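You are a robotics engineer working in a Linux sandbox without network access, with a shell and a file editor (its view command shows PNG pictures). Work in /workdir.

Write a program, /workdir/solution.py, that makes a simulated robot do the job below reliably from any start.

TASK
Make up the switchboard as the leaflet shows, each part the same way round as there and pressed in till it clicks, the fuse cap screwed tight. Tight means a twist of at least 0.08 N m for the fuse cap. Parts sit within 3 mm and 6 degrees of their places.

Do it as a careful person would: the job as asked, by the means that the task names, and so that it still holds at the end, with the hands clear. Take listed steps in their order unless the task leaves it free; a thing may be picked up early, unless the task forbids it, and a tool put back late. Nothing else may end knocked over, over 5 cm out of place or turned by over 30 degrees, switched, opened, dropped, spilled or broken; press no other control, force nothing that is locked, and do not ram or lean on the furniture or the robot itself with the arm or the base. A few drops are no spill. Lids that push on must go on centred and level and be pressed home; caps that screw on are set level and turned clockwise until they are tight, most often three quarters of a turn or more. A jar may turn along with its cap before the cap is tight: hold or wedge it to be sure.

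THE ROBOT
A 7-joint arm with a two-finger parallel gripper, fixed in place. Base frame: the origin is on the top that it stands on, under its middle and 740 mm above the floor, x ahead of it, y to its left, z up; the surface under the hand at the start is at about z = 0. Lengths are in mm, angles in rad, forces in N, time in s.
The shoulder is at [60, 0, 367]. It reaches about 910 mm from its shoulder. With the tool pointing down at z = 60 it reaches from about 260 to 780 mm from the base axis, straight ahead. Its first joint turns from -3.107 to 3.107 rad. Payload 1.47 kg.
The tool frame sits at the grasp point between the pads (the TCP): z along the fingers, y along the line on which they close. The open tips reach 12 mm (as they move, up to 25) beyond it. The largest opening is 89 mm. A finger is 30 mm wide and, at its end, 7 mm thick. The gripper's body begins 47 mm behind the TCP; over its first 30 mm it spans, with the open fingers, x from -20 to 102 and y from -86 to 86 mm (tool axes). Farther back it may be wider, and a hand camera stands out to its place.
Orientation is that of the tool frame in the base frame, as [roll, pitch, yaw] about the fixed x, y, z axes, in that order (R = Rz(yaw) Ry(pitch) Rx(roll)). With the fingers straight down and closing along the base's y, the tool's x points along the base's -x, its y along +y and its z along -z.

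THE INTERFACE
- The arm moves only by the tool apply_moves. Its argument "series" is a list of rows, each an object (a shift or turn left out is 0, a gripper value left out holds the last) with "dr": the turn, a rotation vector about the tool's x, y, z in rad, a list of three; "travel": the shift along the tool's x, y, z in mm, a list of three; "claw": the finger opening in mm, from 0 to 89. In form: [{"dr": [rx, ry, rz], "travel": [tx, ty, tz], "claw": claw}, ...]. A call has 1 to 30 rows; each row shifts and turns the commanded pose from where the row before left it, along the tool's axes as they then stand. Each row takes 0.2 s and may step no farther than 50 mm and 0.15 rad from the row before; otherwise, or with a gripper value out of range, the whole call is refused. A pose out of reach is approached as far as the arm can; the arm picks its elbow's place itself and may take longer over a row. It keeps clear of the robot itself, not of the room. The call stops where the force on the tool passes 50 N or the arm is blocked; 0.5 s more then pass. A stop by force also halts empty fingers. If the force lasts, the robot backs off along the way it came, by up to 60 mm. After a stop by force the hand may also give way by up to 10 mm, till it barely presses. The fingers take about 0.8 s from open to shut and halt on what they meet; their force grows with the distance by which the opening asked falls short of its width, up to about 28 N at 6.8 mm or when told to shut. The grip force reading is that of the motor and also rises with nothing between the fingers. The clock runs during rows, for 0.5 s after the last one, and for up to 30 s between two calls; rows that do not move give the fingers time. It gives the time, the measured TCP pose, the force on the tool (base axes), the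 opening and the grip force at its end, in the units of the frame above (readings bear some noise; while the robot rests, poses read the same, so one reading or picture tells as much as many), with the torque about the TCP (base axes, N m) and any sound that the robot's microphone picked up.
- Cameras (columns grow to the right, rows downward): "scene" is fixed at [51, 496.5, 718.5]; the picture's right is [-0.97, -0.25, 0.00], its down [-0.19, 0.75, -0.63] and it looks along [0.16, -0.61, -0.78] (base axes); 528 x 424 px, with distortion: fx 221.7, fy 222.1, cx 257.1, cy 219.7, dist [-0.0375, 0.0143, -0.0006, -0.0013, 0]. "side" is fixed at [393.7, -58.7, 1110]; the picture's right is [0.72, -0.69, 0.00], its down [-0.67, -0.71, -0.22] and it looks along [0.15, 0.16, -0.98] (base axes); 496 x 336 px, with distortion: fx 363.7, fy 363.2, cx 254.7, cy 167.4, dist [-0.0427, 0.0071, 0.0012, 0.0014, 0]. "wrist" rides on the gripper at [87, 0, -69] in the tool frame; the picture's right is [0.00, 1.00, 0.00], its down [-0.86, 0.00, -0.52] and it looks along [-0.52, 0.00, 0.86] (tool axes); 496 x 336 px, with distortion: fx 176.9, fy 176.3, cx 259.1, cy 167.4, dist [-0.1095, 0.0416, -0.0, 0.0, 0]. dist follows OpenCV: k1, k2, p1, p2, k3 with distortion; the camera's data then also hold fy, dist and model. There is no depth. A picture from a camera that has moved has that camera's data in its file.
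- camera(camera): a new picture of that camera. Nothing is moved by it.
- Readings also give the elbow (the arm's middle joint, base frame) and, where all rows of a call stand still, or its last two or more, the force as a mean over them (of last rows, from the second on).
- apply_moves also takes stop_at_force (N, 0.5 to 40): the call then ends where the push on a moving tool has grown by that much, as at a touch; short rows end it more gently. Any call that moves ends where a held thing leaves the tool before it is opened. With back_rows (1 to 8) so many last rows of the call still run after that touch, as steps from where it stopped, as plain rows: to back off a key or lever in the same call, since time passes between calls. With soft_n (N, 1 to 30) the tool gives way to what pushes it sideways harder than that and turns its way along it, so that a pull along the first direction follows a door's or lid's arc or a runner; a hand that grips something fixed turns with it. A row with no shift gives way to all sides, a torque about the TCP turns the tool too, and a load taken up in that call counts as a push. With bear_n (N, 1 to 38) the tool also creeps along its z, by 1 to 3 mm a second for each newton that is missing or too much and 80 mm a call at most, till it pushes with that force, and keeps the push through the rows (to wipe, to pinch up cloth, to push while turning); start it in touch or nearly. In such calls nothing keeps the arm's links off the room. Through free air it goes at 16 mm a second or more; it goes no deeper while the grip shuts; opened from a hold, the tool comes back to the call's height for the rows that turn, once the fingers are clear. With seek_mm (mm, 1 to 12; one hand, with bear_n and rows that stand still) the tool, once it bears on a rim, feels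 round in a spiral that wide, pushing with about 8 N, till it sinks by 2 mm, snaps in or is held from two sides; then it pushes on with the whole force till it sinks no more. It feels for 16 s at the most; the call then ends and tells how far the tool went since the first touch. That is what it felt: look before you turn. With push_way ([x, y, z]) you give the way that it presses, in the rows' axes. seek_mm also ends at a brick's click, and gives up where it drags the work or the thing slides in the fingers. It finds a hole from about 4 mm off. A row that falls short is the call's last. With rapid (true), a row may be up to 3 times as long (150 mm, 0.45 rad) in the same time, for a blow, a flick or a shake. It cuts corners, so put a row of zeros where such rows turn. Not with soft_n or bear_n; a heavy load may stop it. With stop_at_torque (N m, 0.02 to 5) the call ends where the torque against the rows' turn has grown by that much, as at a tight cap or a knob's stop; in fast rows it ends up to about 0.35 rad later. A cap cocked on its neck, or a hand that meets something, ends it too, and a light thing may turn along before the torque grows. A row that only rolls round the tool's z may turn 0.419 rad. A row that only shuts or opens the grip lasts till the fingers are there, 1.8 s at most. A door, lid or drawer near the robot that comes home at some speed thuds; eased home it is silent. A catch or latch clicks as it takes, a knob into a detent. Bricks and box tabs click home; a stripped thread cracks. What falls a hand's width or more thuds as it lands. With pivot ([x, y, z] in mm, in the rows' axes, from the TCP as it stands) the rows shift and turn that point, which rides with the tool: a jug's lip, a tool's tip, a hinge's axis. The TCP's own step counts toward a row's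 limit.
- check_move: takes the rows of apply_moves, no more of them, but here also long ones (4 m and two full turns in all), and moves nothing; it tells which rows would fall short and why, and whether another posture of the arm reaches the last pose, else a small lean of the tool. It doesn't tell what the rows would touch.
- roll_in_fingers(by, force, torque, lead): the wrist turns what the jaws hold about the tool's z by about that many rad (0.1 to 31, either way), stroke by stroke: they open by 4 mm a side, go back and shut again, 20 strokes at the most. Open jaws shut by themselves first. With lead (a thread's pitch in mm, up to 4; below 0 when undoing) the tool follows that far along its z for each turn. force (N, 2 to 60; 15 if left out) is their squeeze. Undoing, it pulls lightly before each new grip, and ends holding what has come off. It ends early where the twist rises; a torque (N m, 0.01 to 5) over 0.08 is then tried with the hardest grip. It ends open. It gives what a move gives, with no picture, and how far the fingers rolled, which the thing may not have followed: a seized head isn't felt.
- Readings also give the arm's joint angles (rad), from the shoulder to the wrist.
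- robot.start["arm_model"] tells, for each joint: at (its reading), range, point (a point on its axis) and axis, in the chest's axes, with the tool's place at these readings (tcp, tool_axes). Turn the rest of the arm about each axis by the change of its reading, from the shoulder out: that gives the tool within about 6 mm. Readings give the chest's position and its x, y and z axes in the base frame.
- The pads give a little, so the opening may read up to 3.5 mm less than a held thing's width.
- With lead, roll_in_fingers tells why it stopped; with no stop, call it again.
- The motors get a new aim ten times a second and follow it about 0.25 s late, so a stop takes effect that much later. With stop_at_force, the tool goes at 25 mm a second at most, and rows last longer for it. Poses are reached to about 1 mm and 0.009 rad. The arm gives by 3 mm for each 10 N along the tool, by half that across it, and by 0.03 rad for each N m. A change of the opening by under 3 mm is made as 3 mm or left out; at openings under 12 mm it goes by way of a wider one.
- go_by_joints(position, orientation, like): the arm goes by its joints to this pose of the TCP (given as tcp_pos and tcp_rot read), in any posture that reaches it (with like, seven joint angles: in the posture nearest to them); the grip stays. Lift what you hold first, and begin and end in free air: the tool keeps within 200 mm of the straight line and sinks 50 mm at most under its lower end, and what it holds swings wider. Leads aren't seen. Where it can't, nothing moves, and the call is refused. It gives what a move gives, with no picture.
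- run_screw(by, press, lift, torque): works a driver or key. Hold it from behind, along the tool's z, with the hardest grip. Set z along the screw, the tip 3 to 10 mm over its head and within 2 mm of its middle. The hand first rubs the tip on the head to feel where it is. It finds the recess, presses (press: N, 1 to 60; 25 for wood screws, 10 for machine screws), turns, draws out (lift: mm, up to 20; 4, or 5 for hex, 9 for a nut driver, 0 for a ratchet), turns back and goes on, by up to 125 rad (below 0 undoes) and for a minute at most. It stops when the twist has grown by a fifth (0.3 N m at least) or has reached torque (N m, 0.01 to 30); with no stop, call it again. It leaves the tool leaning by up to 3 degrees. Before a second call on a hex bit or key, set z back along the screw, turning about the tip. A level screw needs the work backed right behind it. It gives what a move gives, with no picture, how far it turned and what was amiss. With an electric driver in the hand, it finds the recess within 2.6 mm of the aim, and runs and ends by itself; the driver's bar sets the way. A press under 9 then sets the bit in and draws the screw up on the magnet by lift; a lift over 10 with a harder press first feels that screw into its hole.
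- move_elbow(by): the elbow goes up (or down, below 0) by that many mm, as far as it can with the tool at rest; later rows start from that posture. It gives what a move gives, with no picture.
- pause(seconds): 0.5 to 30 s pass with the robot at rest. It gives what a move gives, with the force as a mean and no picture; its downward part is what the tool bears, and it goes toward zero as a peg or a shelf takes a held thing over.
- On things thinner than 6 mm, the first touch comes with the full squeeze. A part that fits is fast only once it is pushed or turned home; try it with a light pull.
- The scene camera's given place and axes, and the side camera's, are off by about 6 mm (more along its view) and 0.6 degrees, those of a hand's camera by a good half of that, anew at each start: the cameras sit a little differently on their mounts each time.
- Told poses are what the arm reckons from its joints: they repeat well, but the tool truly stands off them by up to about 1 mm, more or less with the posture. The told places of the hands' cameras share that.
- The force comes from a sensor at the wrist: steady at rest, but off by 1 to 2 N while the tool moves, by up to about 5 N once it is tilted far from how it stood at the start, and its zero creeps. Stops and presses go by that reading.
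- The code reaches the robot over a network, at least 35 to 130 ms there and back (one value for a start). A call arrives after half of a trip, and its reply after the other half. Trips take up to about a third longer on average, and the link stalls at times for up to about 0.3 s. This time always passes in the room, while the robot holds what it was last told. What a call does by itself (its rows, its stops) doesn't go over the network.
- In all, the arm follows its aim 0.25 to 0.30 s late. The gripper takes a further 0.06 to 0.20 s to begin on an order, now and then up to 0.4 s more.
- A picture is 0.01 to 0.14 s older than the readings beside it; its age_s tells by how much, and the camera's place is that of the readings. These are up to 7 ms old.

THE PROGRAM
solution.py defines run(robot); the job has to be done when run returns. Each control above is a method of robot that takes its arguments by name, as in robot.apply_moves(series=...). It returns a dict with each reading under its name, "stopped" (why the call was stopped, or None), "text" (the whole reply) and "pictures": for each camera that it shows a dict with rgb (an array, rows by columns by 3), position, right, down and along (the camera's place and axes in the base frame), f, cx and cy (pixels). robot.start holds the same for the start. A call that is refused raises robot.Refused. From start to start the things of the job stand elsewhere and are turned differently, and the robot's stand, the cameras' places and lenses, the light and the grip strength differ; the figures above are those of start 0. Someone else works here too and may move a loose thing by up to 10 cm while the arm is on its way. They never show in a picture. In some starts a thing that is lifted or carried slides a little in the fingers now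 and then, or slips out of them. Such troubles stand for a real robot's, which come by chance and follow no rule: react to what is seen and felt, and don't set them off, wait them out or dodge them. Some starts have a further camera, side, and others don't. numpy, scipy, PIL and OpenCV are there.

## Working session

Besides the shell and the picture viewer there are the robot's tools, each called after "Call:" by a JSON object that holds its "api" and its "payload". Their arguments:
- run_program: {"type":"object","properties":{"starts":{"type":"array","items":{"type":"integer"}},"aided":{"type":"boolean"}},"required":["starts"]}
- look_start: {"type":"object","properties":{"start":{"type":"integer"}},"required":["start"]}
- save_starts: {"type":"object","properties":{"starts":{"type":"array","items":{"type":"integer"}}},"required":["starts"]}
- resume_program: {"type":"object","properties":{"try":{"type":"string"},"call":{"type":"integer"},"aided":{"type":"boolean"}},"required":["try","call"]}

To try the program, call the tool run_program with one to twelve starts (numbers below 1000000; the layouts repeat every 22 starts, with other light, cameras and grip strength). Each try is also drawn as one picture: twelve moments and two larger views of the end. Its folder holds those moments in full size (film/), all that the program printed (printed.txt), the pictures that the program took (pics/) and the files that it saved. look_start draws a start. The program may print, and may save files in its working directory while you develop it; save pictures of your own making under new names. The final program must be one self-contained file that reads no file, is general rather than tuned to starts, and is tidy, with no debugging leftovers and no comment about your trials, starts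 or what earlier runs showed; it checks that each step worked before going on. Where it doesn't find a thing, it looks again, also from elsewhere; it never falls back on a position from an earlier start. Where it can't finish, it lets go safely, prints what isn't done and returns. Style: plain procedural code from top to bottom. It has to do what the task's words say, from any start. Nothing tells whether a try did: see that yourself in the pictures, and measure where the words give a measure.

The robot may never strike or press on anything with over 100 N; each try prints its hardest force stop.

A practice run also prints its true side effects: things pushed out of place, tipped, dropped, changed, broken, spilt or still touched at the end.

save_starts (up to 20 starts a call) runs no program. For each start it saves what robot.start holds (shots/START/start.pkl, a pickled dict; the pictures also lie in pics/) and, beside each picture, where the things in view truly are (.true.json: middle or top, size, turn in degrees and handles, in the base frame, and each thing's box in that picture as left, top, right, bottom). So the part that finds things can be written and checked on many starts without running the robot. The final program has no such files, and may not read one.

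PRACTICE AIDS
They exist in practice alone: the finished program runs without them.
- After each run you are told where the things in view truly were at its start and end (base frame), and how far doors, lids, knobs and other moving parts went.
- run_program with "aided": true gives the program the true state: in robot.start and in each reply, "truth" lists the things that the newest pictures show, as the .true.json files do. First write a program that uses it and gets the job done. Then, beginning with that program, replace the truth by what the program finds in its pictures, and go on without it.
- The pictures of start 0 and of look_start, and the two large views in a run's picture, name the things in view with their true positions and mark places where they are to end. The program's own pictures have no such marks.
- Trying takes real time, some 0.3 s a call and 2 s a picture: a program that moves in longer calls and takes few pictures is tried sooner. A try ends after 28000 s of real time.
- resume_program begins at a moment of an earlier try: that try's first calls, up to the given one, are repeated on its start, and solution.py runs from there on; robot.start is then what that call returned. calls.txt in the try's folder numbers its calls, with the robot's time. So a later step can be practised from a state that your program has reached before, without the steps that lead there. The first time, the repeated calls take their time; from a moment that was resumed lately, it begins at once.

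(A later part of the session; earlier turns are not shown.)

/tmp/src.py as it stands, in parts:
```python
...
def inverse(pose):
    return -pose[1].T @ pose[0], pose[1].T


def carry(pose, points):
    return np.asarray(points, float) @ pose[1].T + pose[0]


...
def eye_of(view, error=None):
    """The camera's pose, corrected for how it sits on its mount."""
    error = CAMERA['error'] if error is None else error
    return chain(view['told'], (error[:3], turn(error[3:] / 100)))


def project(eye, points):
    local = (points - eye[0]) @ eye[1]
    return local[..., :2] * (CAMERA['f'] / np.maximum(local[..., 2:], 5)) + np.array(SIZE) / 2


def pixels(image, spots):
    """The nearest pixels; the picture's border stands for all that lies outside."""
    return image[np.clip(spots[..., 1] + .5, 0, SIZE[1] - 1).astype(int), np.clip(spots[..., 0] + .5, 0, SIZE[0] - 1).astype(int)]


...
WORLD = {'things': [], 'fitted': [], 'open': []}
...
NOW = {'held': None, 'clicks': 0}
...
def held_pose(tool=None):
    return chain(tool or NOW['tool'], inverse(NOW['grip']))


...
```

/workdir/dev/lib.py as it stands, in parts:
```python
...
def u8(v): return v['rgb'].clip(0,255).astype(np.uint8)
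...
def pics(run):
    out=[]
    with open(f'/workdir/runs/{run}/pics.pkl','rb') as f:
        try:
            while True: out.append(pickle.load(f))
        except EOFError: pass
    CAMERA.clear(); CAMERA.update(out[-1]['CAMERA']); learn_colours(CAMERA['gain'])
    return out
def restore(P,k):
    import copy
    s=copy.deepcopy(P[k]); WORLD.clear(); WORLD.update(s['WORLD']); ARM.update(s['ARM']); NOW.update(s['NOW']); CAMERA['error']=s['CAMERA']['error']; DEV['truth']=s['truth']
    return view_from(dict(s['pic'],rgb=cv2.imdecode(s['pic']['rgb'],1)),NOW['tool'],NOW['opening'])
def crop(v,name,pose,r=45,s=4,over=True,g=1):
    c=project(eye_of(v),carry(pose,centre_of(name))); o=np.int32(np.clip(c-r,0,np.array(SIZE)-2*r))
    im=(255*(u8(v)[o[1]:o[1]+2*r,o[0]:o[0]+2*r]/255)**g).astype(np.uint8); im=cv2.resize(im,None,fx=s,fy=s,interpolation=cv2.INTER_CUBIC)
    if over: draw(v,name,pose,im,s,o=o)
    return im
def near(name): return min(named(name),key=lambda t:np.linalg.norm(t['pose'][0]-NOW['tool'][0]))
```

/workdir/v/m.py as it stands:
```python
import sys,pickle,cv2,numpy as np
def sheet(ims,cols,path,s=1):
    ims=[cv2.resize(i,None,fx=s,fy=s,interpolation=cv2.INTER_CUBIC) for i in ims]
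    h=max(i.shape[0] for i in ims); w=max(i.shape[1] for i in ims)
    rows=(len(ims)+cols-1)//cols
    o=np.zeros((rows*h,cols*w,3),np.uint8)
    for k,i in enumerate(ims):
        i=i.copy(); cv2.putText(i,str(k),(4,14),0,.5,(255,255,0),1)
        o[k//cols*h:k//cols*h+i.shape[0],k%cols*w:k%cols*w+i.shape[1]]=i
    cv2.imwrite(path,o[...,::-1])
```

```bash
cd /workdir; cat dev/build.py dev/hooks.py dev/lib.py dev/v2.py dev/v1.py; cat /tmp/r.sh; ls runs; ls runs/017_start0
```

```text
import glob,sys
def source(final):
    out=[]
    for f in sorted(glob.glob('/workdir/dev/p[0-9]_*.py')):
        for l in open(f).read().rstrip('\n').split('\n'):
            if l.endswith('  # dev'):
                if not final: out.append(l)
            elif l.endswith('  # final'):
                if final: out.append(l[:-9])
            else: out.append(l)
        out.append('')
    s='\n'.join(out)
    return s if final else s+open('/workdir/dev/hooks.py').read()
if __name__=='__main__':
    s=source('final' in sys.argv); compile(s,'s','exec'); open('/workdir/solution.py','w').write(s); print(s.count('\n'),'lines')

import sys, pickle, time, os, copy
DEV = {'pics': [], 'truth': [], 'time': 0, 't0': time.time(), 'file': None, 'calls': 0}
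TRUE_NAMES = {'indicator lamp': 'lamp', 'socket module': 'socket', 'charger module': 'charger', 'grey grid': 'grid', 'gold face plate': 'face plate', 'cartridge fuse': 'fuse'}
def log(*a, end='\n'):
    if DEV['file'] is None: DEV['file'] = open('log.txt', 'w')
    print(*a, end=end, file=DEV['file'], flush=True)
def log_reply(reply):
    DEV['time'] = reply['time']
    if reply['stopped'] and 'force on the tool changed' not in reply['stopped']: log('[stop: %s]' % reply['stopped'][:110], end=' ')
    for l in reply['text'].split('\n'):
        if l.startswith('heard') and 'snap' not in l or 'out of reach' in l: log('[%s]' % l[:90], end=' ')
def state():
    return copy.deepcopy(dict(WORLD=WORLD, ARM=ARM, CAMERA={k: CAMERA[k] for k in ('error', 'gain') if k in CAMERA}, NOW={k: v for k, v in NOW.items() if k != 'robot'}))
def log_picture(picture, reply):
    DEV['truth'] = reply.get('truth') or []
    DEV['pics'].append(dict(pic=dict(picture, rgb=cv2.imencode('.png', np.asarray(picture['rgb'], np.uint8))[1]), truth=DEV['truth'], **state()))
    with open('pics.pkl', 'ab') as f: pickle.dump(DEV['pics'][-1], f)
    log('#%d' % (len(DEV['pics']) - 1), end=' ')
def log_world():
    log('camera', CAMERA['error'].round(2), CAMERA['gain'].round(2), len(WORLD['things']))
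    log(' | '.join('%s %d,%d t%d' % (t['name'], *carry(inverse(WORLD['kit']), middle_of(t))[:2], np.degrees(tilt_of(t['pose']))) for t in WORLD['things']))
def log_truth(name, pose, before=None):
    c = carry(pose, centre_of(name)); out = ''
    if before is not None: out = 'moved %.1f %.1f° t%d' % (apart(pose, before)[0], np.degrees(apart(pose, before)[1]), np.degrees(tilt_of(pose)))
    if DEV['truth']:
        t = min(DEV['truth'], key=lambda t: np.linalg.norm(t['centre'] - c))
        if np.linalg.norm(t['centre'] - c) < 25:
            out += ' true %s e%s yaw %.0f tilt %d foot %.0f' % (t['name'], (WORLD['kit'][1].T @ (c - t['centre']))[:2].round(1), (np.degrees(yaw_of(pose)) - t['yaw'] + 180) % 360 - 180, t['tilt'], t['foot_top_z'][0])
    log('   ', out)
def log_fitted(name, place):
    if 'truth' in NOW['robot'].start and DEV.get('check'):
        snapshot(); log_truth(name, chain(WORLD['board'], place))
def log_step(name):
    k = len(WORLD['fitted']); pickle.dump(state(), open('step%d.pkl' % k, 'wb'))
    log('\n== %d %s t=%.1f real %d' % (k, name, DEV['time'], time.time() - DEV['t0']))
def log_end():
    log('\nEND t=%.0f real %d' % (DEV['time'], time.time() - DEV['t0'])); print('fitted', len(WORLD['fitted']))
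def resume(robot):
    if robot.start['time'] < 1: return False
    s = pickle.load(open(open('/workdir/dev/resume.txt').read().strip(), 'rb'))
    WORLD.update(s['WORLD']); ARM.update(s['ARM']); CAMERA.update(s['CAMERA']); learn_colours(CAMERA['gain'])
    return True
DEV['check'] = True
import glob,pickle,sys,time,os
sys.path[:0]=['/workdir/v','/workdir']
sys.path.append('/workdir/dev'); from build import source; open('/tmp/src.py','w').write(source(False)); exec(compile(source(False),'/tmp/src.py','exec')); DEV['file']=sys.stdout
from m import sheet
def load(i):
    f=sorted(glob.glob(f'/workdir/runs/01[56]_start{i}/pics.pkl'))[0]; D=pickle.load(open(f,'rb'))
    CAMERA.clear(); CAMERA.update(error=np.zeros(6))
    D['views']=[view_from(p['pic'],(np.array(p['tcp_pos']),Rotation.from_euler('xyz',p['tcp_rot']).as_matrix()),p['opening']) for p in D['pics']]
    T={}
    for L in [D['start']['truth']]+[p['truth'] for p in D['pics']]:
        for t in L:
            if not any(k[0]==t['name'] and np.linalg.norm(np.array(k[1])-t['centre'])<8 for k in T): T[t['name'],tuple(t['centre'])]=t
    D['truth']=list(T.values()); return D
STARTS=[0,1,3,5,6,8,9,10,11,12,13,18,20,21]
def draw(view,name,pose,im,s=1,col=(0,255,255),o=(0,0)):
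    eye=eye_of(view)
    for pc in SHAPES[name]:
        u=((project(eye,carry(pose,corners_of(pc)))-o+.5)*s-.5); n=len(u)//2
        for q in (u[:n],u[n:]): cv2.polylines(im,[np.round(q*16).astype(np.int32)],True,col,1,cv2.LINE_AA,4)
def u8(v): return v['rgb'].clip(0,255).astype(np.uint8)
NAMES={'indicator lamp':'lamp','socket module':'socket','charger module':'charger','grey grid':'grid','gold face plate':'face plate','cartridge fuse':'fuse'}
def true_things(D):
    out=[]
    for t in D['truth']:
        out.append((NAMES.get(t['name'],t['name']),placed(*t['centre'][:2],t['foot_top_z'][0],np.radians(t['yaw'])),t))
    return out

def pics(run):
    out=[]
    with open(f'/workdir/runs/{run}/pics.pkl','rb') as f:
        try:
            while True: out.append(pickle.load(f))
        except EOFError: pass
    CAMERA.clear(); CAMERA.update(out[-1]['CAMERA']); learn_colours(CAMERA['gain'])
    return out
def restore(P,k):
    import copy
    s=copy.deepcopy(P[k]); WORLD.clear(); WORLD.update(s['WORLD']); ARM.update(s['ARM']); NOW.update(s['NOW']); CAMERA['error']=s['CAMERA']['error']; DEV['truth']=s['truth']
    return view_from(dict(s['pic'],rgb=cv2.imdecode(s['pic']['rgb'],1)),NOW['tool'],NOW['opening'])
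def crop(v,name,pose,r=45,s=4,over=True,g=1):
    c=project(eye_of(v),carry(pose,centre_of(name))); o=np.int32(np.clip(c-r,0,np.array(SIZE)-2*r))
    im=(255*(u8(v)[o[1]:o[1]+2*r,o[0]:o[0]+2*r]/255)**g).astype(np.uint8); im=cv2.resize(im,None,fx=s,fy=s,interpolation=cv2.INTER_CUBIC)
    if over: draw(v,name,pose,im,s,o=o)
    return im
def near(name): return min(named(name),key=lambda t:np.linalg.norm(t['pose'][0]-NOW['tool'][0]))
exec(open('/workdir/dev/lib.py').read())
DEV['file']=open('/dev/null','w')
for run in sys.argv[1:]:
    P=pics(run); E=[]
    for k,s in enumerate(P):
        h=s['NOW']['held']
        if not h or h['name'] in FRAMES: continue
        v=restore(P,k); n=h['name']; a=held_pose(); measure_grip(v); b=held_pose(); R=NOW['tool'][1]
        top=corners_in(n)[:,2].max()
        T=[t for t in s['truth'] if np.linalg.norm(t['centre']-carry(a,UP*top/2))<10]
        if not T or R[2,2]>-.99: continue
        t=T[0]; e=[R.T@(carry(p,UP*top/2)-t['centre']) for p in(a,b)]; f=[t['foot_top_z'][0]-p[0][2] for p in (a,b)]
        E.append(np.r_[e[0][:2],f[0],e[1][:2],f[1],np.degrees(tilt_of(a)),np.degrees(tilt_of(b)),t['tilt']])
        print(k,n[:8],E[-1].round(1))
    print(np.mean(E,0).round(2),np.std(E,0).round(2))
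exec(open('/workdir/dev/lib.py').read())
P=pics('017_start0'); ims=[]
for k in (24,27,36,77,79,70):
    v=restore(P,k); im=(255*(u8(v)/255)**.6).astype(np.uint8); draw(v,'mat',WORLD['kit'],im); ims.append(im)
sheet(ims,3,'v/a.png')
export OMP_NUM_THREADS=1 OPENBLAS_NUM_THREADS=1; (python3 $1 0 1 3 5 6 8 9 > /tmp/a.txt 2>&1 &  python3 $1 10 11 12 13 18 20 21 > /tmp/b.txt 2>&1; wait); cat /tmp/a.txt /tmp/b.txt
002_start1
004_start14
005_start14
006_start14
007_start14
008_start14
009_start14
010_start14
011_start14
012_start14
013_start14
014_start14
015_start0
015_start11
015_start12
015_start13
015_start3
015_start9
016_start1
016_start10
016_start18
016_start20
016_start21
016_start5
016_start6
016_start8
017_start0
017_start14
calls.txt
film
film.png
log.txt
pics
pics.pkl
printed.txt
solution.py
step0.pkl
step1.pkl
step10.pkl
step11.pkl
step12.pkl
step13.pkl
step14.pkl
step15.pkl
step16.pkl
step17.pkl
step2.pkl
step3.pkl
step4.pkl
step5.pkl
step6.pkl
step7.pkl
step8.pkl
step9.pkl
```

```bash
cd /workdir; sed -E 's/(~[-0-9.]+\/[-0-9,]+ ){3,}((~[-0-9.]+\/[-0-9,]+ ){3})/… \2/' runs/017_start0/log.txt | cut -c1-420 | head -150; python3 dev/v1.py
```

```text
#0 kit match 64.52198
fly 0 3 #1 fly 0 3 #2 fly 0 3 #3 box share 1.0 [ 4.90122011e+02  2.12930604e+02 -1.94432158e-05] -0.00027122629479898314
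fly 0 3 #4 fly 0 3 #5 fly 0 3 #6 fly 0 3 #7 fly 0 3 #8 fly 0 3 #9 fly 0 3 #10 fly 0 3 #11 grid play 0 share 0.98
face plate play 0 share 0.94
camera [ 5.11  3.38 -3.41  0.18  0.38  0.35] [0.75 0.76 0.8 ] 19
grid -255,127 t0 | face plate 255,127 t0 | fuse 0,150 t0 | socket -170,-72 t0 | socket 243,-165 t0 | fan regulator -247,-72 t0 | charger -38,-170 t0 | fuse holder 165,5 t0 | light switch 217,5 t0 | power switch -217,5 t0 | light switch -323,5 t0 | power switch 366,9 t0 | knob -320,-72 t0 | bell push 271,5 t0 | light switch -58,123 t0 | lamp -270,5 t0 | earth bar -91,171 t0 | fuse cap 376,-132 t0 | neutral bar 93,117 

== 0 neutral bar t=40.1 real 55
take neutral bar fit cost -0.3 lean 0 open 40
fly 0 2 #12 inspect neutral bar {'neutral bar': 1.2}
    moved 1.4 0.0° t0 true neutral bar e[-0.1 -2.2] yaw -0 tilt 0 foot 12
grasp True [ 0.1  0.4 -1. ] 12.0 of 12.0
fly 1 2 #13 grip 0.69 [ 0.5  0.1 -1.3] [0.1 0.3 0.3] board 1.00 [-0.  -0.1] -0.04 floor -1.5 probe 2.5 True ~3.9/-2,-1,6 ~4.0/-3,-2,11 ~3.9/-5,-2,16 ~3.9/-4,-2,17 ~2.7/-5,-2,20 click
#14 board 1.00 [-0.1 -0.4] 0.06 #15      true neutral bar e[-1.  -1.5] yaw -0 tilt 0 foot 16

== 1 earth bar t=84.5 real 124
take earth bar fit cost -0.2 lean 0 open 40
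fly 1 2 #16 inspect earth bar {'earth bar': 1.52}
    moved 0.8 0.0° t0 true earth bar e[-0.5 -0.9] yaw -0 tilt 0 foot 12
grasp True [-0.4  0.2 -0.3] 12.0 of 12.0
fly 1 2 #17 grip 0.70 [ 1.4  0.2 -1.5] [ 0.1  0.8 -0.1] board 1.00 [-0.1 -0.4] 0.06 floor -1.5 probe 2.9 True … ~3.9/-5,-2,15 ~3.8/-5,-2,18 ~2.8/-7,-3,21 click
#18 board 1.00 [-0.1 -0.1] -0.12 #19      true earth bar e[ 0.  -1.4] yaw -0 tilt 0 foot 16

== 2 grid t=116.7 real 160
take grid fit cost -0.2 lean 0 open 67
fly 1 2 #20 grid play 0 share 0.81
grasp True [1.4 0.7 0.8] 49.9 of 50.0
fly 1 2 #21 grip 0.67 [-0.1  1.5 -0.8] [-0.   0.1  0.1] floor -1.5 probe 4.6 True seek 1.9 [ 0.4 -1.6] fly 0 2 thumb … ~3.9/-5,-3,18 ~4.0/-6,-4,20 ~2.8/-7,-3,22 click
thumb lift -0.2
#22 board 0.93 [0.4 0.2] 0.37 #23      true grey grid e[ 0.6 -0.9] yaw 0 tilt 0 foot 52

== 3 lamp t=181.2 real 243
take lamp fit cost -0.2 lean 0 open 73
fly 0 2 #24 inspect lamp {'lamp': 1.67, 'bell push': 1.25, 'power switch': 1.34}
    moved 1.5 0.2° t0 true indicator lamp e[-0.8 -0. ] yaw -0 tilt 0 foot 12
grasp True [ 0.  -0.2  1. ] 44.9 of 45.0
fly 1 0 #25 grip 0.58 [ 0.4  0.4 -0.5] [0.1 1.1 0.1] board 0.79 [-0.5 -0.2] 0.16 floor -1.5 probe 20.5 True [stop: stopped in row 2: it sank and bears again, or is held from two sides; the commanded pose is now the measured o] seek 9.3 [-0.5  0.4] … ~7.3/-4,-2,14 ~3.1/-2,-0,9 ~2.0/-2,-1,10 click
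#26      true indicator lamp e[-0.6 -1.3] yaw -1 tilt 1 foot 43

== 4 fuse holder t=226.9 real 335
take fuse holder fit cost -0.0 lean 0 open 73
fly 1 2 #27 inspect fuse holder {'fuse holder': 1.7, 'light switch': 1.45}
    moved 1.3 0.4° t0 true fuse holder e[-0.6 -1.2] yaw -0 tilt 0 foot 12
grasp True [-0.2 -0.2  0. ] 45.1 of 45.0
fly 1 2 #28 grip 0.49 [-0.7  0.6 -0.4] [-0.3 -1.   0.5] board 0.88 [-0.8 -0.1] 0.24 floor -1.0 probe 17.6 False … ~7.7/-4,-3,15 ~5.6/-3,-3,14 ~2.6/-2,-1,11 click
#29      true fuse holder e[-1.5 -0.3] yaw 0 tilt 1 foot 44

== 5 light switch t=263.4 real 382
take light switch fit cost -0.0 lean 0 open 73
fly 1 2 #30 inspect light switch {'light switch': 1.62, 'bell push': 1.58, 'power switch': 1.57}
    moved 0.8 0.2° t0 true light switch e[-0.5 -0.9] yaw -0 tilt 0 foot 12
grasp True [-0.   0.5 -0. ] 44.9 of 45.0
fly 1 2 #31 grip 0.60 [-2.  -1.   1.3] [ 0.7 -0.7 -1.7] board 0.77 [-0.5 -0.5] 0.07 floor -1.5 probe 21.0 True [stop: stopped in row 2: it sank and bears again, or is held from two sides; the commanded pose is now the measured o] seek 12.5 [-1.3  2. ] … ~5.6/-4,-2,15 ~1.7/-2,-0,9 ~0.7/-2,-2,12 click
#32      true light switch e[-1.5 -2.5] yaw 1 tilt 1 foot 43

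== 6 light switch t=307.9 real 433
take light switch fit cost 0.1 lean 0 open 62
fly 1 2 #33 inspect light switch {'light switch': 1.64, 'power switch': 1.52}
    moved 1.2 0.2° t0 true light switch e[0.4 0.1] yaw -0 tilt 0 foot 12
grasp True [ 0.4 -0.6  0.3] 44.9 of 45.0
fly 1 2 #34 grip 0.54 [-1.2 -0.4  0.8] [-0.  -0.6 -0.9] board 0.78 [0.4 0.1] -0.21 floor -1.5 probe 20.5 True [stop: stopped in row 2: it sank and bears again, or is held from two sides; the commanded pose is now the measured o] seek 13.0 [-2.1  1.2] … ~6.1/-4,-2,14 ~2.3/-1,-1,9 ~0.6/-2,-1,10 click
#35      true light switch e[ 0.  -0.9] yaw -0 tilt 0 foot 43

== 7 light switch t=346.4 real 494
take light switch fit cost 0.2 lean 0 open 73
fly 1 2 #36 inspect light switch {'light switch': 1.7, 'bell push': 1.62, 'power switch': 1.62}
    moved 1.0 0.0° t0 true light switch e[-0.2  0.1] yaw -0 tilt 0 foot 12
grasp True [-0.2 -0.3  0.5] 44.9 of 45.0
fly 1 2 #37 grip 0.55 [-1.9  0.   1. ] [ 0.3 -0.8 -1.2] board 0.84 [ 0.5 -0.3] -0.28 floor -1.5 probe 21.2 True [stop: stopped in row 2: it sank and bears again, or is held from two sides; the commanded pose is now the measured o] seek 12.7 [-2.4  1.2] … ~6.0/-4,-2,14 ~5.8/-4,-2,16 ~0.5/-2,-1,11 click
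#38      true light switch e[ 0.6 -1.5] yaw 1 tilt 0 foot 43

== 8 bell push t=385.4 real 563
take bell push stage cost 0.3 lean 9 open 62
fly 1 2 #39 inspect bell push {'bell push': 1.61}
    moved 1.2 0.1° t0 true bell push e[ 1.1 -0.7] yaw -0 tilt 0 foot 12
grasp True [-0.1  0.   0.4] 44.9 of 45.0
fly 2 2 #40 grip 0.51 [-2.2  0.3 -0. ] [-0.2 -3.1  0.2] set down [0.5 0.1 0.3] stopped in row 6: the force on the tool changed by as much as was asked; the commanded pose now lies on the row's line, as far along as the tool got
#41 inspect bell push {'bell push': 1.68}
    moved 0.8 0.5° t0 true bell push e[-1.1 -1.8] yaw 0 tilt 0 foot 0
take bell push fit cost 0.1 lean 0 open 73
fly 0 2 #42 inspect bell push {'bell push': 1.56}
    moved 0.5 0.4° t0 true bell push e[-0.7 -1.6] yaw 0 tilt 0 foot 0
grasp True [ 0.8  0.  -0.5] 44.9 of 45.0
fly 1 2 #43 grip 0.53 [ 6.4  0.6 -0.7] [-0.2 11.3  0. ] board 0.86 [1.1 0.4] -0.15 floor 1.0 probe 20.8 True [stop: stopped in row 2: it sank and bears again, or is held from two sides; the commanded pose is now the measured o] seek 16.2 [-5.   0.8] … ~4.6/-1,-1,20 ~4.1/-1,-1,21 ~-0.2/2,0,17 no click
thumb ~4.5/-2,-1,5 ~4.3/-2,-2,9 ~4.1/-3,-2,10 ~2.2/-2,-2,10 click
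thumb lift -0.8
#44      true bell push e[ 0.7 -0.9] yaw -0 tilt 0 foot 43

== 9 fan regulator t=485.6 real 748
take fan regulator fit cost 0.3 lean 0 open 73
fly 1 2 #45 inspect fan regulator {'fan regulator': 1.77, 'socket': 1.49}
    moved 1.3 0.3° t0 true fan regulator e[-0.7 -0.1] yaw -0 tilt 0 foot 12
grasp True [ 0.7  0.3 -0.3] 44.9 of 45.0
fly 2 1 #46 grip 0.53 [-0.2 -0.5 -1. ] [ 0.7 -0.   0.3] board 0.88 [2. 0.] -0.36 floor 0.0 probe 23.1 True [stop: stopped in row 2: it sank and bears again, or is held from two sides; the commanded pose is now the measured o] seek 2.2 [-2.4  0.7] … ~1.8/-6,-2,14 ~1.8/-5,-2,15 ~0.7/-8,-3,18 click
#47      true fan regulator e[ 1.9 -1.7] yaw -0 tilt 0 foot 43

== 10 socket t=531.8 real 812
take socket fit cost -0.3 lean 0 open 73
fly 1 2 #48 inspect socket {'socket': 1.79, 'charger': 1.41}
    moved 0.8 0.4° t0 true socket module e[-0.5 -0.2] yaw -0 tilt 0 foot 12
grasp True [-0.4 -0.5 -0.9] 44.9 of 45.0
fly 1 1 #49 grip 0.62 [ 0.4  1.  -0.8] [-0.2  0.1  0.3] board 0.75 [1.5 0.3] -0.23 floor 0.0 probe 21.2 True [stop: stopped in row 2: it sank and bears again, or is held from two sides; the commanded pose is now the measured o] seek 2.4 [-0.8 -1.6] ~2.3/-1,-1,4 ~2.2/-4,-2,10 ~2.1/-4,-1,14 ~1.3/-6,-1,17 click
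#50      true socket module e[0.9 0.7] yaw -0 tilt 0 foot 43

== 11 socket t=573.2 real 877
take socket fit cost -0.2 lean 0 open 73
fly 1 2 #51 inspect socket {'socket': 1.75, 'charger': 1.35}
    moved 1.2 0.3° t0 true socket module e[-0.  -0.7] yaw 0 tilt 0 foot 0
grasp True [-0.2 -1.   0.3] 44.9 of 45.0
fly 1 2 #52 grip 0.57 [-1.4  0.1 -0.4] [ 0.1 -1.8  0.1] board 0.78 [0.6 0. ] -0.00 floor -1.0 probe 21.1 True [stop: stopped in row 2: it sank and bears again, or is held from two sides; the commanded pose is now the measured o] seek 2.3 [-0.7  0.3] ~3.0/-2,-1,6 ~2.7/-5,-2,11 ~2.6/-4,-2,12 ~1.8/-5,-1,15 click
#53      true socket module e[-0.4 -1.1] yaw -0 tilt 0 foot 43

== 12 charger t=611.1 real 958
take charger fit cost -0.3 lean 0 open 73
fly 1 2 #54 inspect charger {'charger': 1.71}
    moved 1.2 0.2° t0 true charger module e[-0.8 -0.3] yaw -0 tilt 0 foot 0
grasp True [-0.8 -0.2  0.2] 45.1 of 45.0
fly 1 1 #55 grip 0.73 [-0.7  0.9 -0.4] [0.3 0.7 0.7] board 0.93 [0.2 0.3] 0.19 floor -1.0 probe 21.2 True [stop: stopped in row 2: it sank and bears again, or is held from two sides; the commanded pose is now the measured o] seek 2.0 [-0.4 -0.3] … ~2.5/-5,-2,14 ~2.3/-7,-2,18 ~1.3/-8,-3,20 click
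#56      true charger module e[-0.1 -0.7] yaw 0 tilt 0 foot 43

== 13 power switch t=648.2 real 1038
take power switch fit cost 2.0 lean 0 open 73
fly 1 2 #57 inspect power switch {'power switch': 1.61}
    moved 1.2 0.2° t0 true power switch e[ 0.3 -0.1] yaw -0 tilt 0 foot 12
grasp True [ 0.4  0.  -0.8] 45.1 of 45.0
fly 1 2 #58 grip 0.52 [-1.2 -0.2  0.9] [ 0.4  0.2 -0.5] board 0.85 [0.2 0.3] 0.07 floor 7.5 probe 20.3 True [stop: stopped in row 2: it sank and bears again, or is held from two sides; the commanded pose is now the measured o] seek 13.3 [-0.6  0.4] ~3.4/-1,-1,3 ~-0.0/-1,-1,4 no click
thumb … ~7.7/-4,-2,14 ~4.6/-2,-2,10 ~2.7/-3,-2,10 click
thumb lift -0.3
#59 board 0.97 [0.5 0.7] 0.05 #60      true power switch e[-0.7 -1.4] yaw -0 tilt 2 foot 43

== 14 power switch t=698.3 real 1119
take power switch stage cost 1.0 lean 55 open 40
fly 0 2 #61 inspect power switch {'power switch': 1.72}
    moved 0.9 0.1° t0 true power switch e[-1.  -1.1] yaw 1 tilt 0 foot 12
grasp True [ 0.  -0.5  1. ] 22.8 of 23.0
fly 2 2 refused [ 0.42  0.83 -0.09  1.03 -1.42  0.52  1.92] [ 0.1   0.52  0.    2.66  0.   -1.4   0.  ] it found no way there; nothing moved
refused [ 0.42  0.83 -0.09  1.03 -1.42  0.52  1.92] [ 0.26  0.68 -0.04  1.85 -0.71 -0.44  0.96] it found no way there; nothing moved
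#62 grip 0.30 [-2.5  0.8  2. ] [ 0.5 -0.7 -0.3] set down [ 0.6 -0.9  0.1] stopped in row 7: the force on the tool changed by as much as was asked; the commanded pose now lies on the row's line, as far along as the tool got
#63 inspect power switch {'power switch': 1.42}
    moved 0.7 0.4° t0 true power switch e[-0.7 -1. ] yaw -1 tilt 0 foot 0
take power switch fit cost 2.1 lean 0 open 73
fly 1 2 #64 inspect power switch {'power switch': 1.51}
    moved 1.2 0.3° t0 true power switch e[-0.2  0. ] yaw -1 tilt 0 foot 0
grasp True [-0.2 -0.1  0.1] 44.9 of 45.0
fly 1 2 #65 grip 0.46 [-1.5 -0.3  1.1] [ 0.1  1.1 -0.4] board 0.89 [1.3 1.2] -0.14 floor 6.5 probe 20.9 True [stop: stopped in row 2: it sank and bears again, or is held from two sides; the commanded pose is now the measured o] seek 19.8 [-1.5 -1.8] floor 6.5 probe 20.8 True [stop: stopped in row 2: it sank and bears again, or is held from two sides; the commanded pose is now the measured o] seek 13.0 [-1.7  0.1] ~6.
thumb … ~8.3/-4,-2,13 ~7.6/-4,-2,14 ~3.0/-2,-1,10 click
thumb lift -0.0
#66 board 0.96 [1.3 0.4] 0.08 #67      true power switch e[ 0.6 -1.8] yaw -0 tilt 1 foot 44

== 15 face plate t=791.2 real 1229
```

View /workdir/start0/pics/000_side.png

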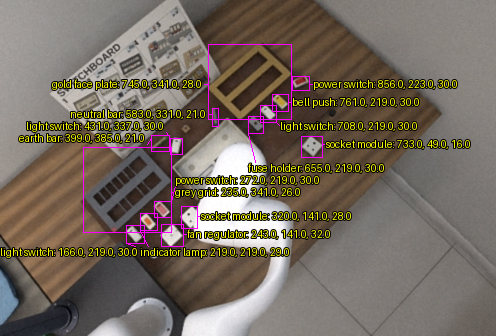

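View /workdir/v/a.png

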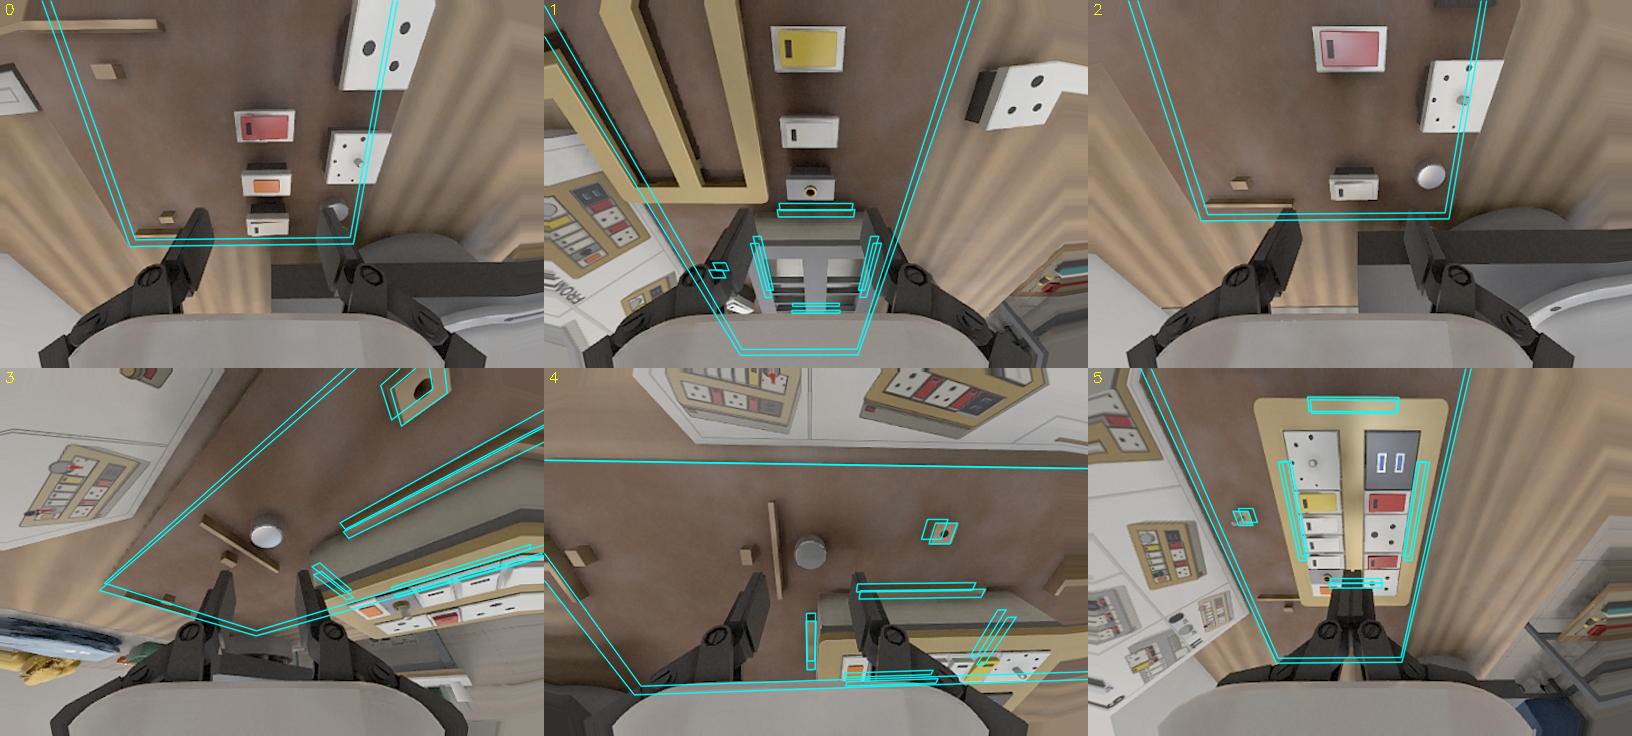

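```bash
cd /workdir; sed -E 's/(~[-0-9.]+\/[-0-9,]+ ){3,}((~[-0-9.]+\/[-0-9,]+ ){3})/… \2/; s/\[stop: stopped in row 2: it sank[^]]*\]/[sank]/g' runs/017_start0/log.txt | sed -n '150,200p' | cut -c1-300; echo; sed -E 's/(~[-0-9.]+\/[-0-9,]+ ){3,}((~[-0-9.]+\/[-0-9,]+ ){3})/… \2/; s/\[stop: stopped in row 2: it sank[^]]*\]/[sank]/g' runs/017_start14/log.txt | sed -n '/== 15/,$p' | cut -c1-500
```

```text
== 15 face plate t=791.2 real 1229
take face plate fit cost 3.0 lean 0 open 49
fly 0 3 #68 face plate play 0 share 0.85
grasp True [ 0.8  0.3 -0.1] 21.6 of 21.5
fly 1 2 #69 grip 0.72 [-0.   0.  -0.6] [-0.   0.2  0.2] floor 11.5 probe 11.1 False thumb … ~4.0/-5,-2,17 ~3.9/-4,-2,18 ~2.7/-6,-3,22 click
thumb lift -0.3
#70 board 0.75 [0.6 0.3] -0.02 #71      true grey grid e[-0.3 -0.8] yaw -0 tilt 0 foot 52

== 16 fuse t=835.0 real 1302
take fuse fit cost -0.3 lean 0 open 34
fly 1 2 #72 inspect fuse {'fuse': 1.84}
    moved 0.4 0.1° t0 true cartridge fuse e[-0.6 -1.4] yaw -0 tilt 0 foot 12
grasp True [-0.1 -0.1 -0.7] 6.5 of 6.0
fly 1 2 #73 grip 0.30 [ 0.5 -0.3 -0.1] [-0.   0.7 -0.1] board 0.73 [1.2 0.1] -0.09 floor -0.5 probe 23.7 True [sank] seek 0.9 [-0.6 -0.1] … ~0.5/-5,-2,16 ~0.5/-4,-2,17 ~0.4/-5,-3,19 no click
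thumb … ~2.3/-6,-4,24 ~2.3/-5,-4,26 ~2.3/-7,-4,30 no click
thumb lift -0.7
#74      true cartridge fuse e[-0.3 -0.8] yaw 30 tilt 0 foot 56

== 17 knob t=895.1 real 1469
take knob stage cost 1.9 lean 18 open 57
fly 1 2 #75 inspect knob {'knob': 1.41}
    moved 2.5 8.1° t3
grasp True [0.2 0.1 0.3] 29.5 of 29.6
fly 1 2 #76 grip 0.40 [-1.2 -1.5  0.7] [ 0.2  0.  -0.7] set down [-0.2  0.3  2. ] stopped in row 5: the force on the tool changed by as much as was asked; the commanded pose now lies on the row's line, as far along as the tool got
#77 inspect knob {'knob': 1.51}
    moved 2.4 4.7° t0
take knob fit cost -0.3 lean 0 open 46
fly 0 2 #78 inspect knob {'knob': 1.55}
    moved 2.2 6.2° t5
grasp False [0.2 0.4 7.6] 46.3 of 29.6
take knob fit cost 0.3 lean 5 open 57
fly 0 2 #79 inspect knob {'knob': 1.5}
    moved 0.4 6.1° t0
grasp False [0.4 0.8 4.8] 57.6 of 29.6
take knob fit cost -0.2 lean 0 open 57
fly 0 2 #80 inspect knob {'knob': 1.59}
    moved 0.1 2.2° t0
grasp False [1.1 0.9 4.8] 57.6 of 29.6
take knob fit cost -0.2 lean 0 open 57
fly 1 2 #81 inspect knob {'knob': 1.61}
    moved 1.3 4.9° t4
grasp False [0.4 0.6 5.8] 57.6 of 29.6
take knob fit cost 0.2 lean 4 open 57
fly 1 2 #82 inspect knob {'knob': 1.6}
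    moved 1.6 6.4° t0
grasp False [ 0.4 -0.4  4.6] 57.6 of 29.6
take knob fit cost -0.1 lean 0 open 57
fly 1 2 #83 inspect knob {'knob': 1.67}
    moved 2.2 5.4° t0
grasp False [0.5 0.6 5. ] 57.6 of 29.6
take knob fit cost -0.1 lean 0 open 57

== 15 face plate t=774.6 real 1173
take face plate fit cost 2.9 lean 0 open 49
fly 0 3 #71 face plate play 0 share 0.94
grasp True [-0.6 -0.2 -0.3] 21.1 of 21.5
fly 1 2 #72 grip 0.77 [0.  0.6 0.3] [0.  0.  0.2] floor 7.0 probe 11.8 True [sank] seek 7.3 [-2.2 -0.2] thumb … ~3.9/-5,1,18 ~3.6/-6,2,20 ~2.7/-7,1,23 click
thumb lift -0.3
#73 board 0.72 [1.2 0.8] 0.07 #74      true grey grid e[-0.3  0.3] yaw -0 tilt 0 foot 52

== 16 fuse t=828.7 real 1250
take fuse fit cost -0.3 lean 0 open 34
fly 1 2 #75 inspect fuse {'fuse': 1.86}
    moved 0.2 0.2° t0 true cartridge fuse e[-0.1  0.3] yaw -0 tilt 0 foot 12
grasp True [0.6 0.1 0.1] 6.5 of 6.0
fly 1 2 #76 grip 0.67 [-0.2 -0.1  0. ] [-0.2  0.9  0.1] board 0.74 [1.7 1. ] 0.04 floor -1.5 probe 17.8 False … ~1.1/-7,1,22 ~0.8/-6,2,23 ~0.0/-6,1,24 no click
thumb … ~2.2/-7,1,21 ~2.2/-7,1,24 ~2.1/-8,2,27 no click
thumb lift -0.9
#77      true cartridge fuse e[ 0.2 -0.1] yaw 29 tilt 0 foot 56

== 17 knob t=886.0 real 1400
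take knob stage cost 1.9 lean 18 open 57
fly 1 2 #78 inspect knob {'knob': 1.67}
    moved 1.5 4.9° t0
grasp True [ 0.4 -0.2  0.4] 29.5 of 29.6
fly 1 2 #79 grip 0.33 [-0.8 -0.5 -0.4] [-0.9  2.1  0.5] set down [-0.1  0.2 -0.1] stopped in row 7: the force on the tool changed by as much as was asked; the commanded pose now lies on the row's line, as far along as the tool got
#80 inspect knob {'knob': 1.51}
    moved 1.6 4.8° t0
take knob fit cost -0.3 lean 0 open 57
fly 0 2 #81 inspect knob {'knob': 1.58}
    moved 1.6 4.3° t3
grasp True [ 0.3  0.6 -0.1] 29.5 of 29.6
fly 1 1 #82 grip 0.39 [-0.9 -0.7  1.9] [-0.3  5.6  0.5] board 0.97 [1.1 1.2] -0.10 floor -1.5 probe 4.1 True … ~3.2/-6,1,22 ~1.5/-5,1,22 ~1.4/-5,1,24 no click
thumb … ~5.0/-7,1,15 ~4.9/-6,2,18 ~4.1/-6,1,19 click
thumb lift 1.1
#83      true fan regulator e[ 0.3 -0.2] yaw -0 tilt 0 foot 43

== 18 fuse cap t=966.6 real 1535
take fuse cap fit cost 0.1 lean 0 open 46
fly 1 2 #84 inspect fuse cap {'fuse cap': 1.79}
    moved 1.0 1.1° t0
grasp True [ 0.3 -0.2 -0.6] 18.7 of 18.8
fly 1 2 #85 grip 0.75 [-1.5  0.1  1.2] [ 0.1  1.6 -0.1] board 0.75 [1.8 1.2] -0.05 floor -1.5 probe 1.2 True 319, -0.236, 2.391, 0.213, 0.466, 0.129]
elbow: [201.1, 3.0, 628.9]
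chest position: [0.2, -0.1, 367.1]
chest axes: [[1.0, 0.0, 0.0], [0.0, 1.0, 0.0], [0.0, 0.0, 1.0]]
fingers rolled: 12.008
strokes: 7 [481.6 -60.  104.6]
[stop: the twist at the wrist rose to the torque asked for]  629.0]
chest position: [0.2, -0.1, 367.1]
chest axes: [[1.0, 0.0, 0.0], [0.0, 1.0, 0.0], [0.0, 0.0, 1.0]]
fingers rolled: 0.175
strokes: 2
stopped: the twist at the wrist rose to the torque asked for [481.9 -59.7 104.5]
#86      true fuse holder e[1.1 0.9] yaw -0 tilt 1 foot 43

END t=1063 real 1779
```

```bash
cd /workdir; cat > dev/v1.py <<'E'
exec(open('/workdir/dev/lib.py').read())
def ortho(v,x0,x1,y0,y1,z,s=3):
    y,x=np.mgrid[y1:y0:-1/s,x0:x1:1/s]
    uv=project(eye_of(v),carry(WORLD['kit'],np.stack([x,y,0*x+z],-1))).astype(np.float32)
    im=cv2.remap((255*(u8(v)/255)**.6).astype(np.uint8),uv,None,cv2.INTER_CUBIC)
    for gx in range(int(np.ceil(x0/20))*20,x1,20): cv2.line(im,(int((gx-x0)*s),0),(int((gx-x0)*s),8),(0,255,255)); cv2.putText(im,str(gx),(int((gx-x0)*s)-12,20),0,.35,(0,255,255))
    for gy in range(int(np.ceil(y0/20))*20,y1,20): cv2.line(im,(0,int((y1-gy)*s)),(8,int((y1-gy)*s)),(0,255,255)); cv2.putText(im,str(gy),(10,int((y1-gy)*s)+4),0,.35,(0,255,255))
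    print(carry(inverse(WORLD['kit']),eye_of(v)[0]).round())
    return im
if __name__=='__main__':
  P=pics('017_start0'); ims=[]
  for k in (24,36,77,79,80,81):
    v=restore(P,k); ims.append(ortho(v,-200,30,60,200,12,2.3) if k>36 else ortho(v,-390,-160,60,200,12,2.3) if k==36 else ortho(v,-330,-100,60,200,12,2.3))
  sheet(ims,3,'v/a.png')
E
python3 dev/v1.py
```

```text
[-185.   -0.  184.]
[-233.   -0.  184.]
[-43. 209. 138.]
[-121.  203.  172.]
[-157.  207.  164.]
[-48.  84. 164.]
```

View /workdir/v/a.png

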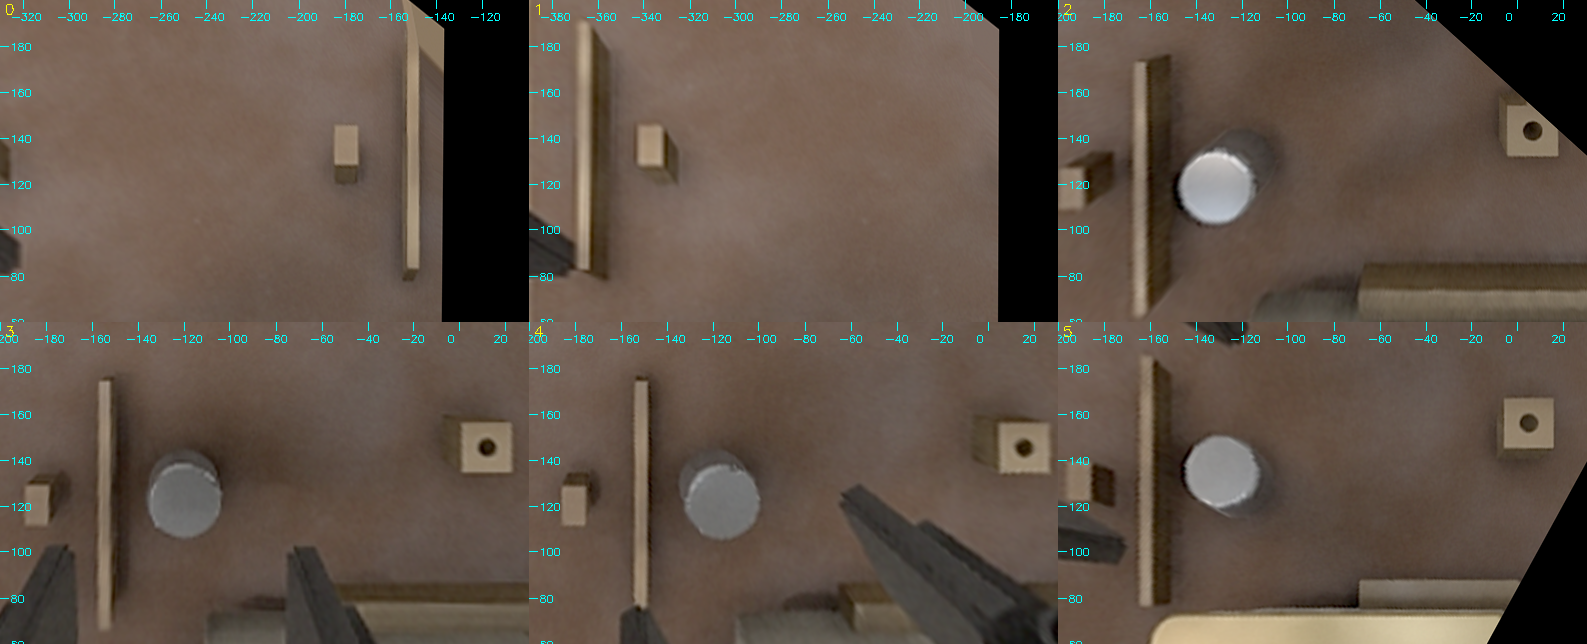

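```bash
cd /workdir; cat > dev/v3.py <<'E'
s=open('/workdir/dev/v1.py').read().split("if __name__")[0]; exec(s)
ims=[]
for run in ('017_start0','017_start14'):
  P=pics(run)
  for k in range(70,len(P)):
    v=restore(P,k); pts=carry(WORLD['kit'],[(152,127,12),(358,127,12),(255,127,12)])
    ok=pixels(v['free'],project(eye_of(v),pts))
    if ok.sum()>=2 and len(WORLD['fitted'])>15 and len(ims)<6: print(run,k,ok,end=' '); ims.append(ortho(v,130,380,60,200,12,2.1))
sheet(ims,3,'v/a.png')
ims=[]
P=pics('017_start0')
for k,n in ((75,'knob'),(77,'knob'),(79,'knob'),(30,'light switch'),(57,'power switch'),(61,'power switch'),(39,'bell push'),(63,'power switch')):
    v=restore(P,k); ims.append(crop(v,n,near(n)['pose'],32,6,False,.7))
for k in (76,31,62,43):
    v=restore(P,k); ims.append(crop(v,NOW['held']['name'],held_pose(),48,4,False,.7))
sheet(ims,4,'v/b.png')
E
python3 dev/v3.py
```

```text
017_start0 80 [ True False  True] [-157.  207.  164.]
017_start0 85 [ True False  True] [-167.   60.  164.]
017_start0 87 [ True False  True] [-161.   41.  156.]
```

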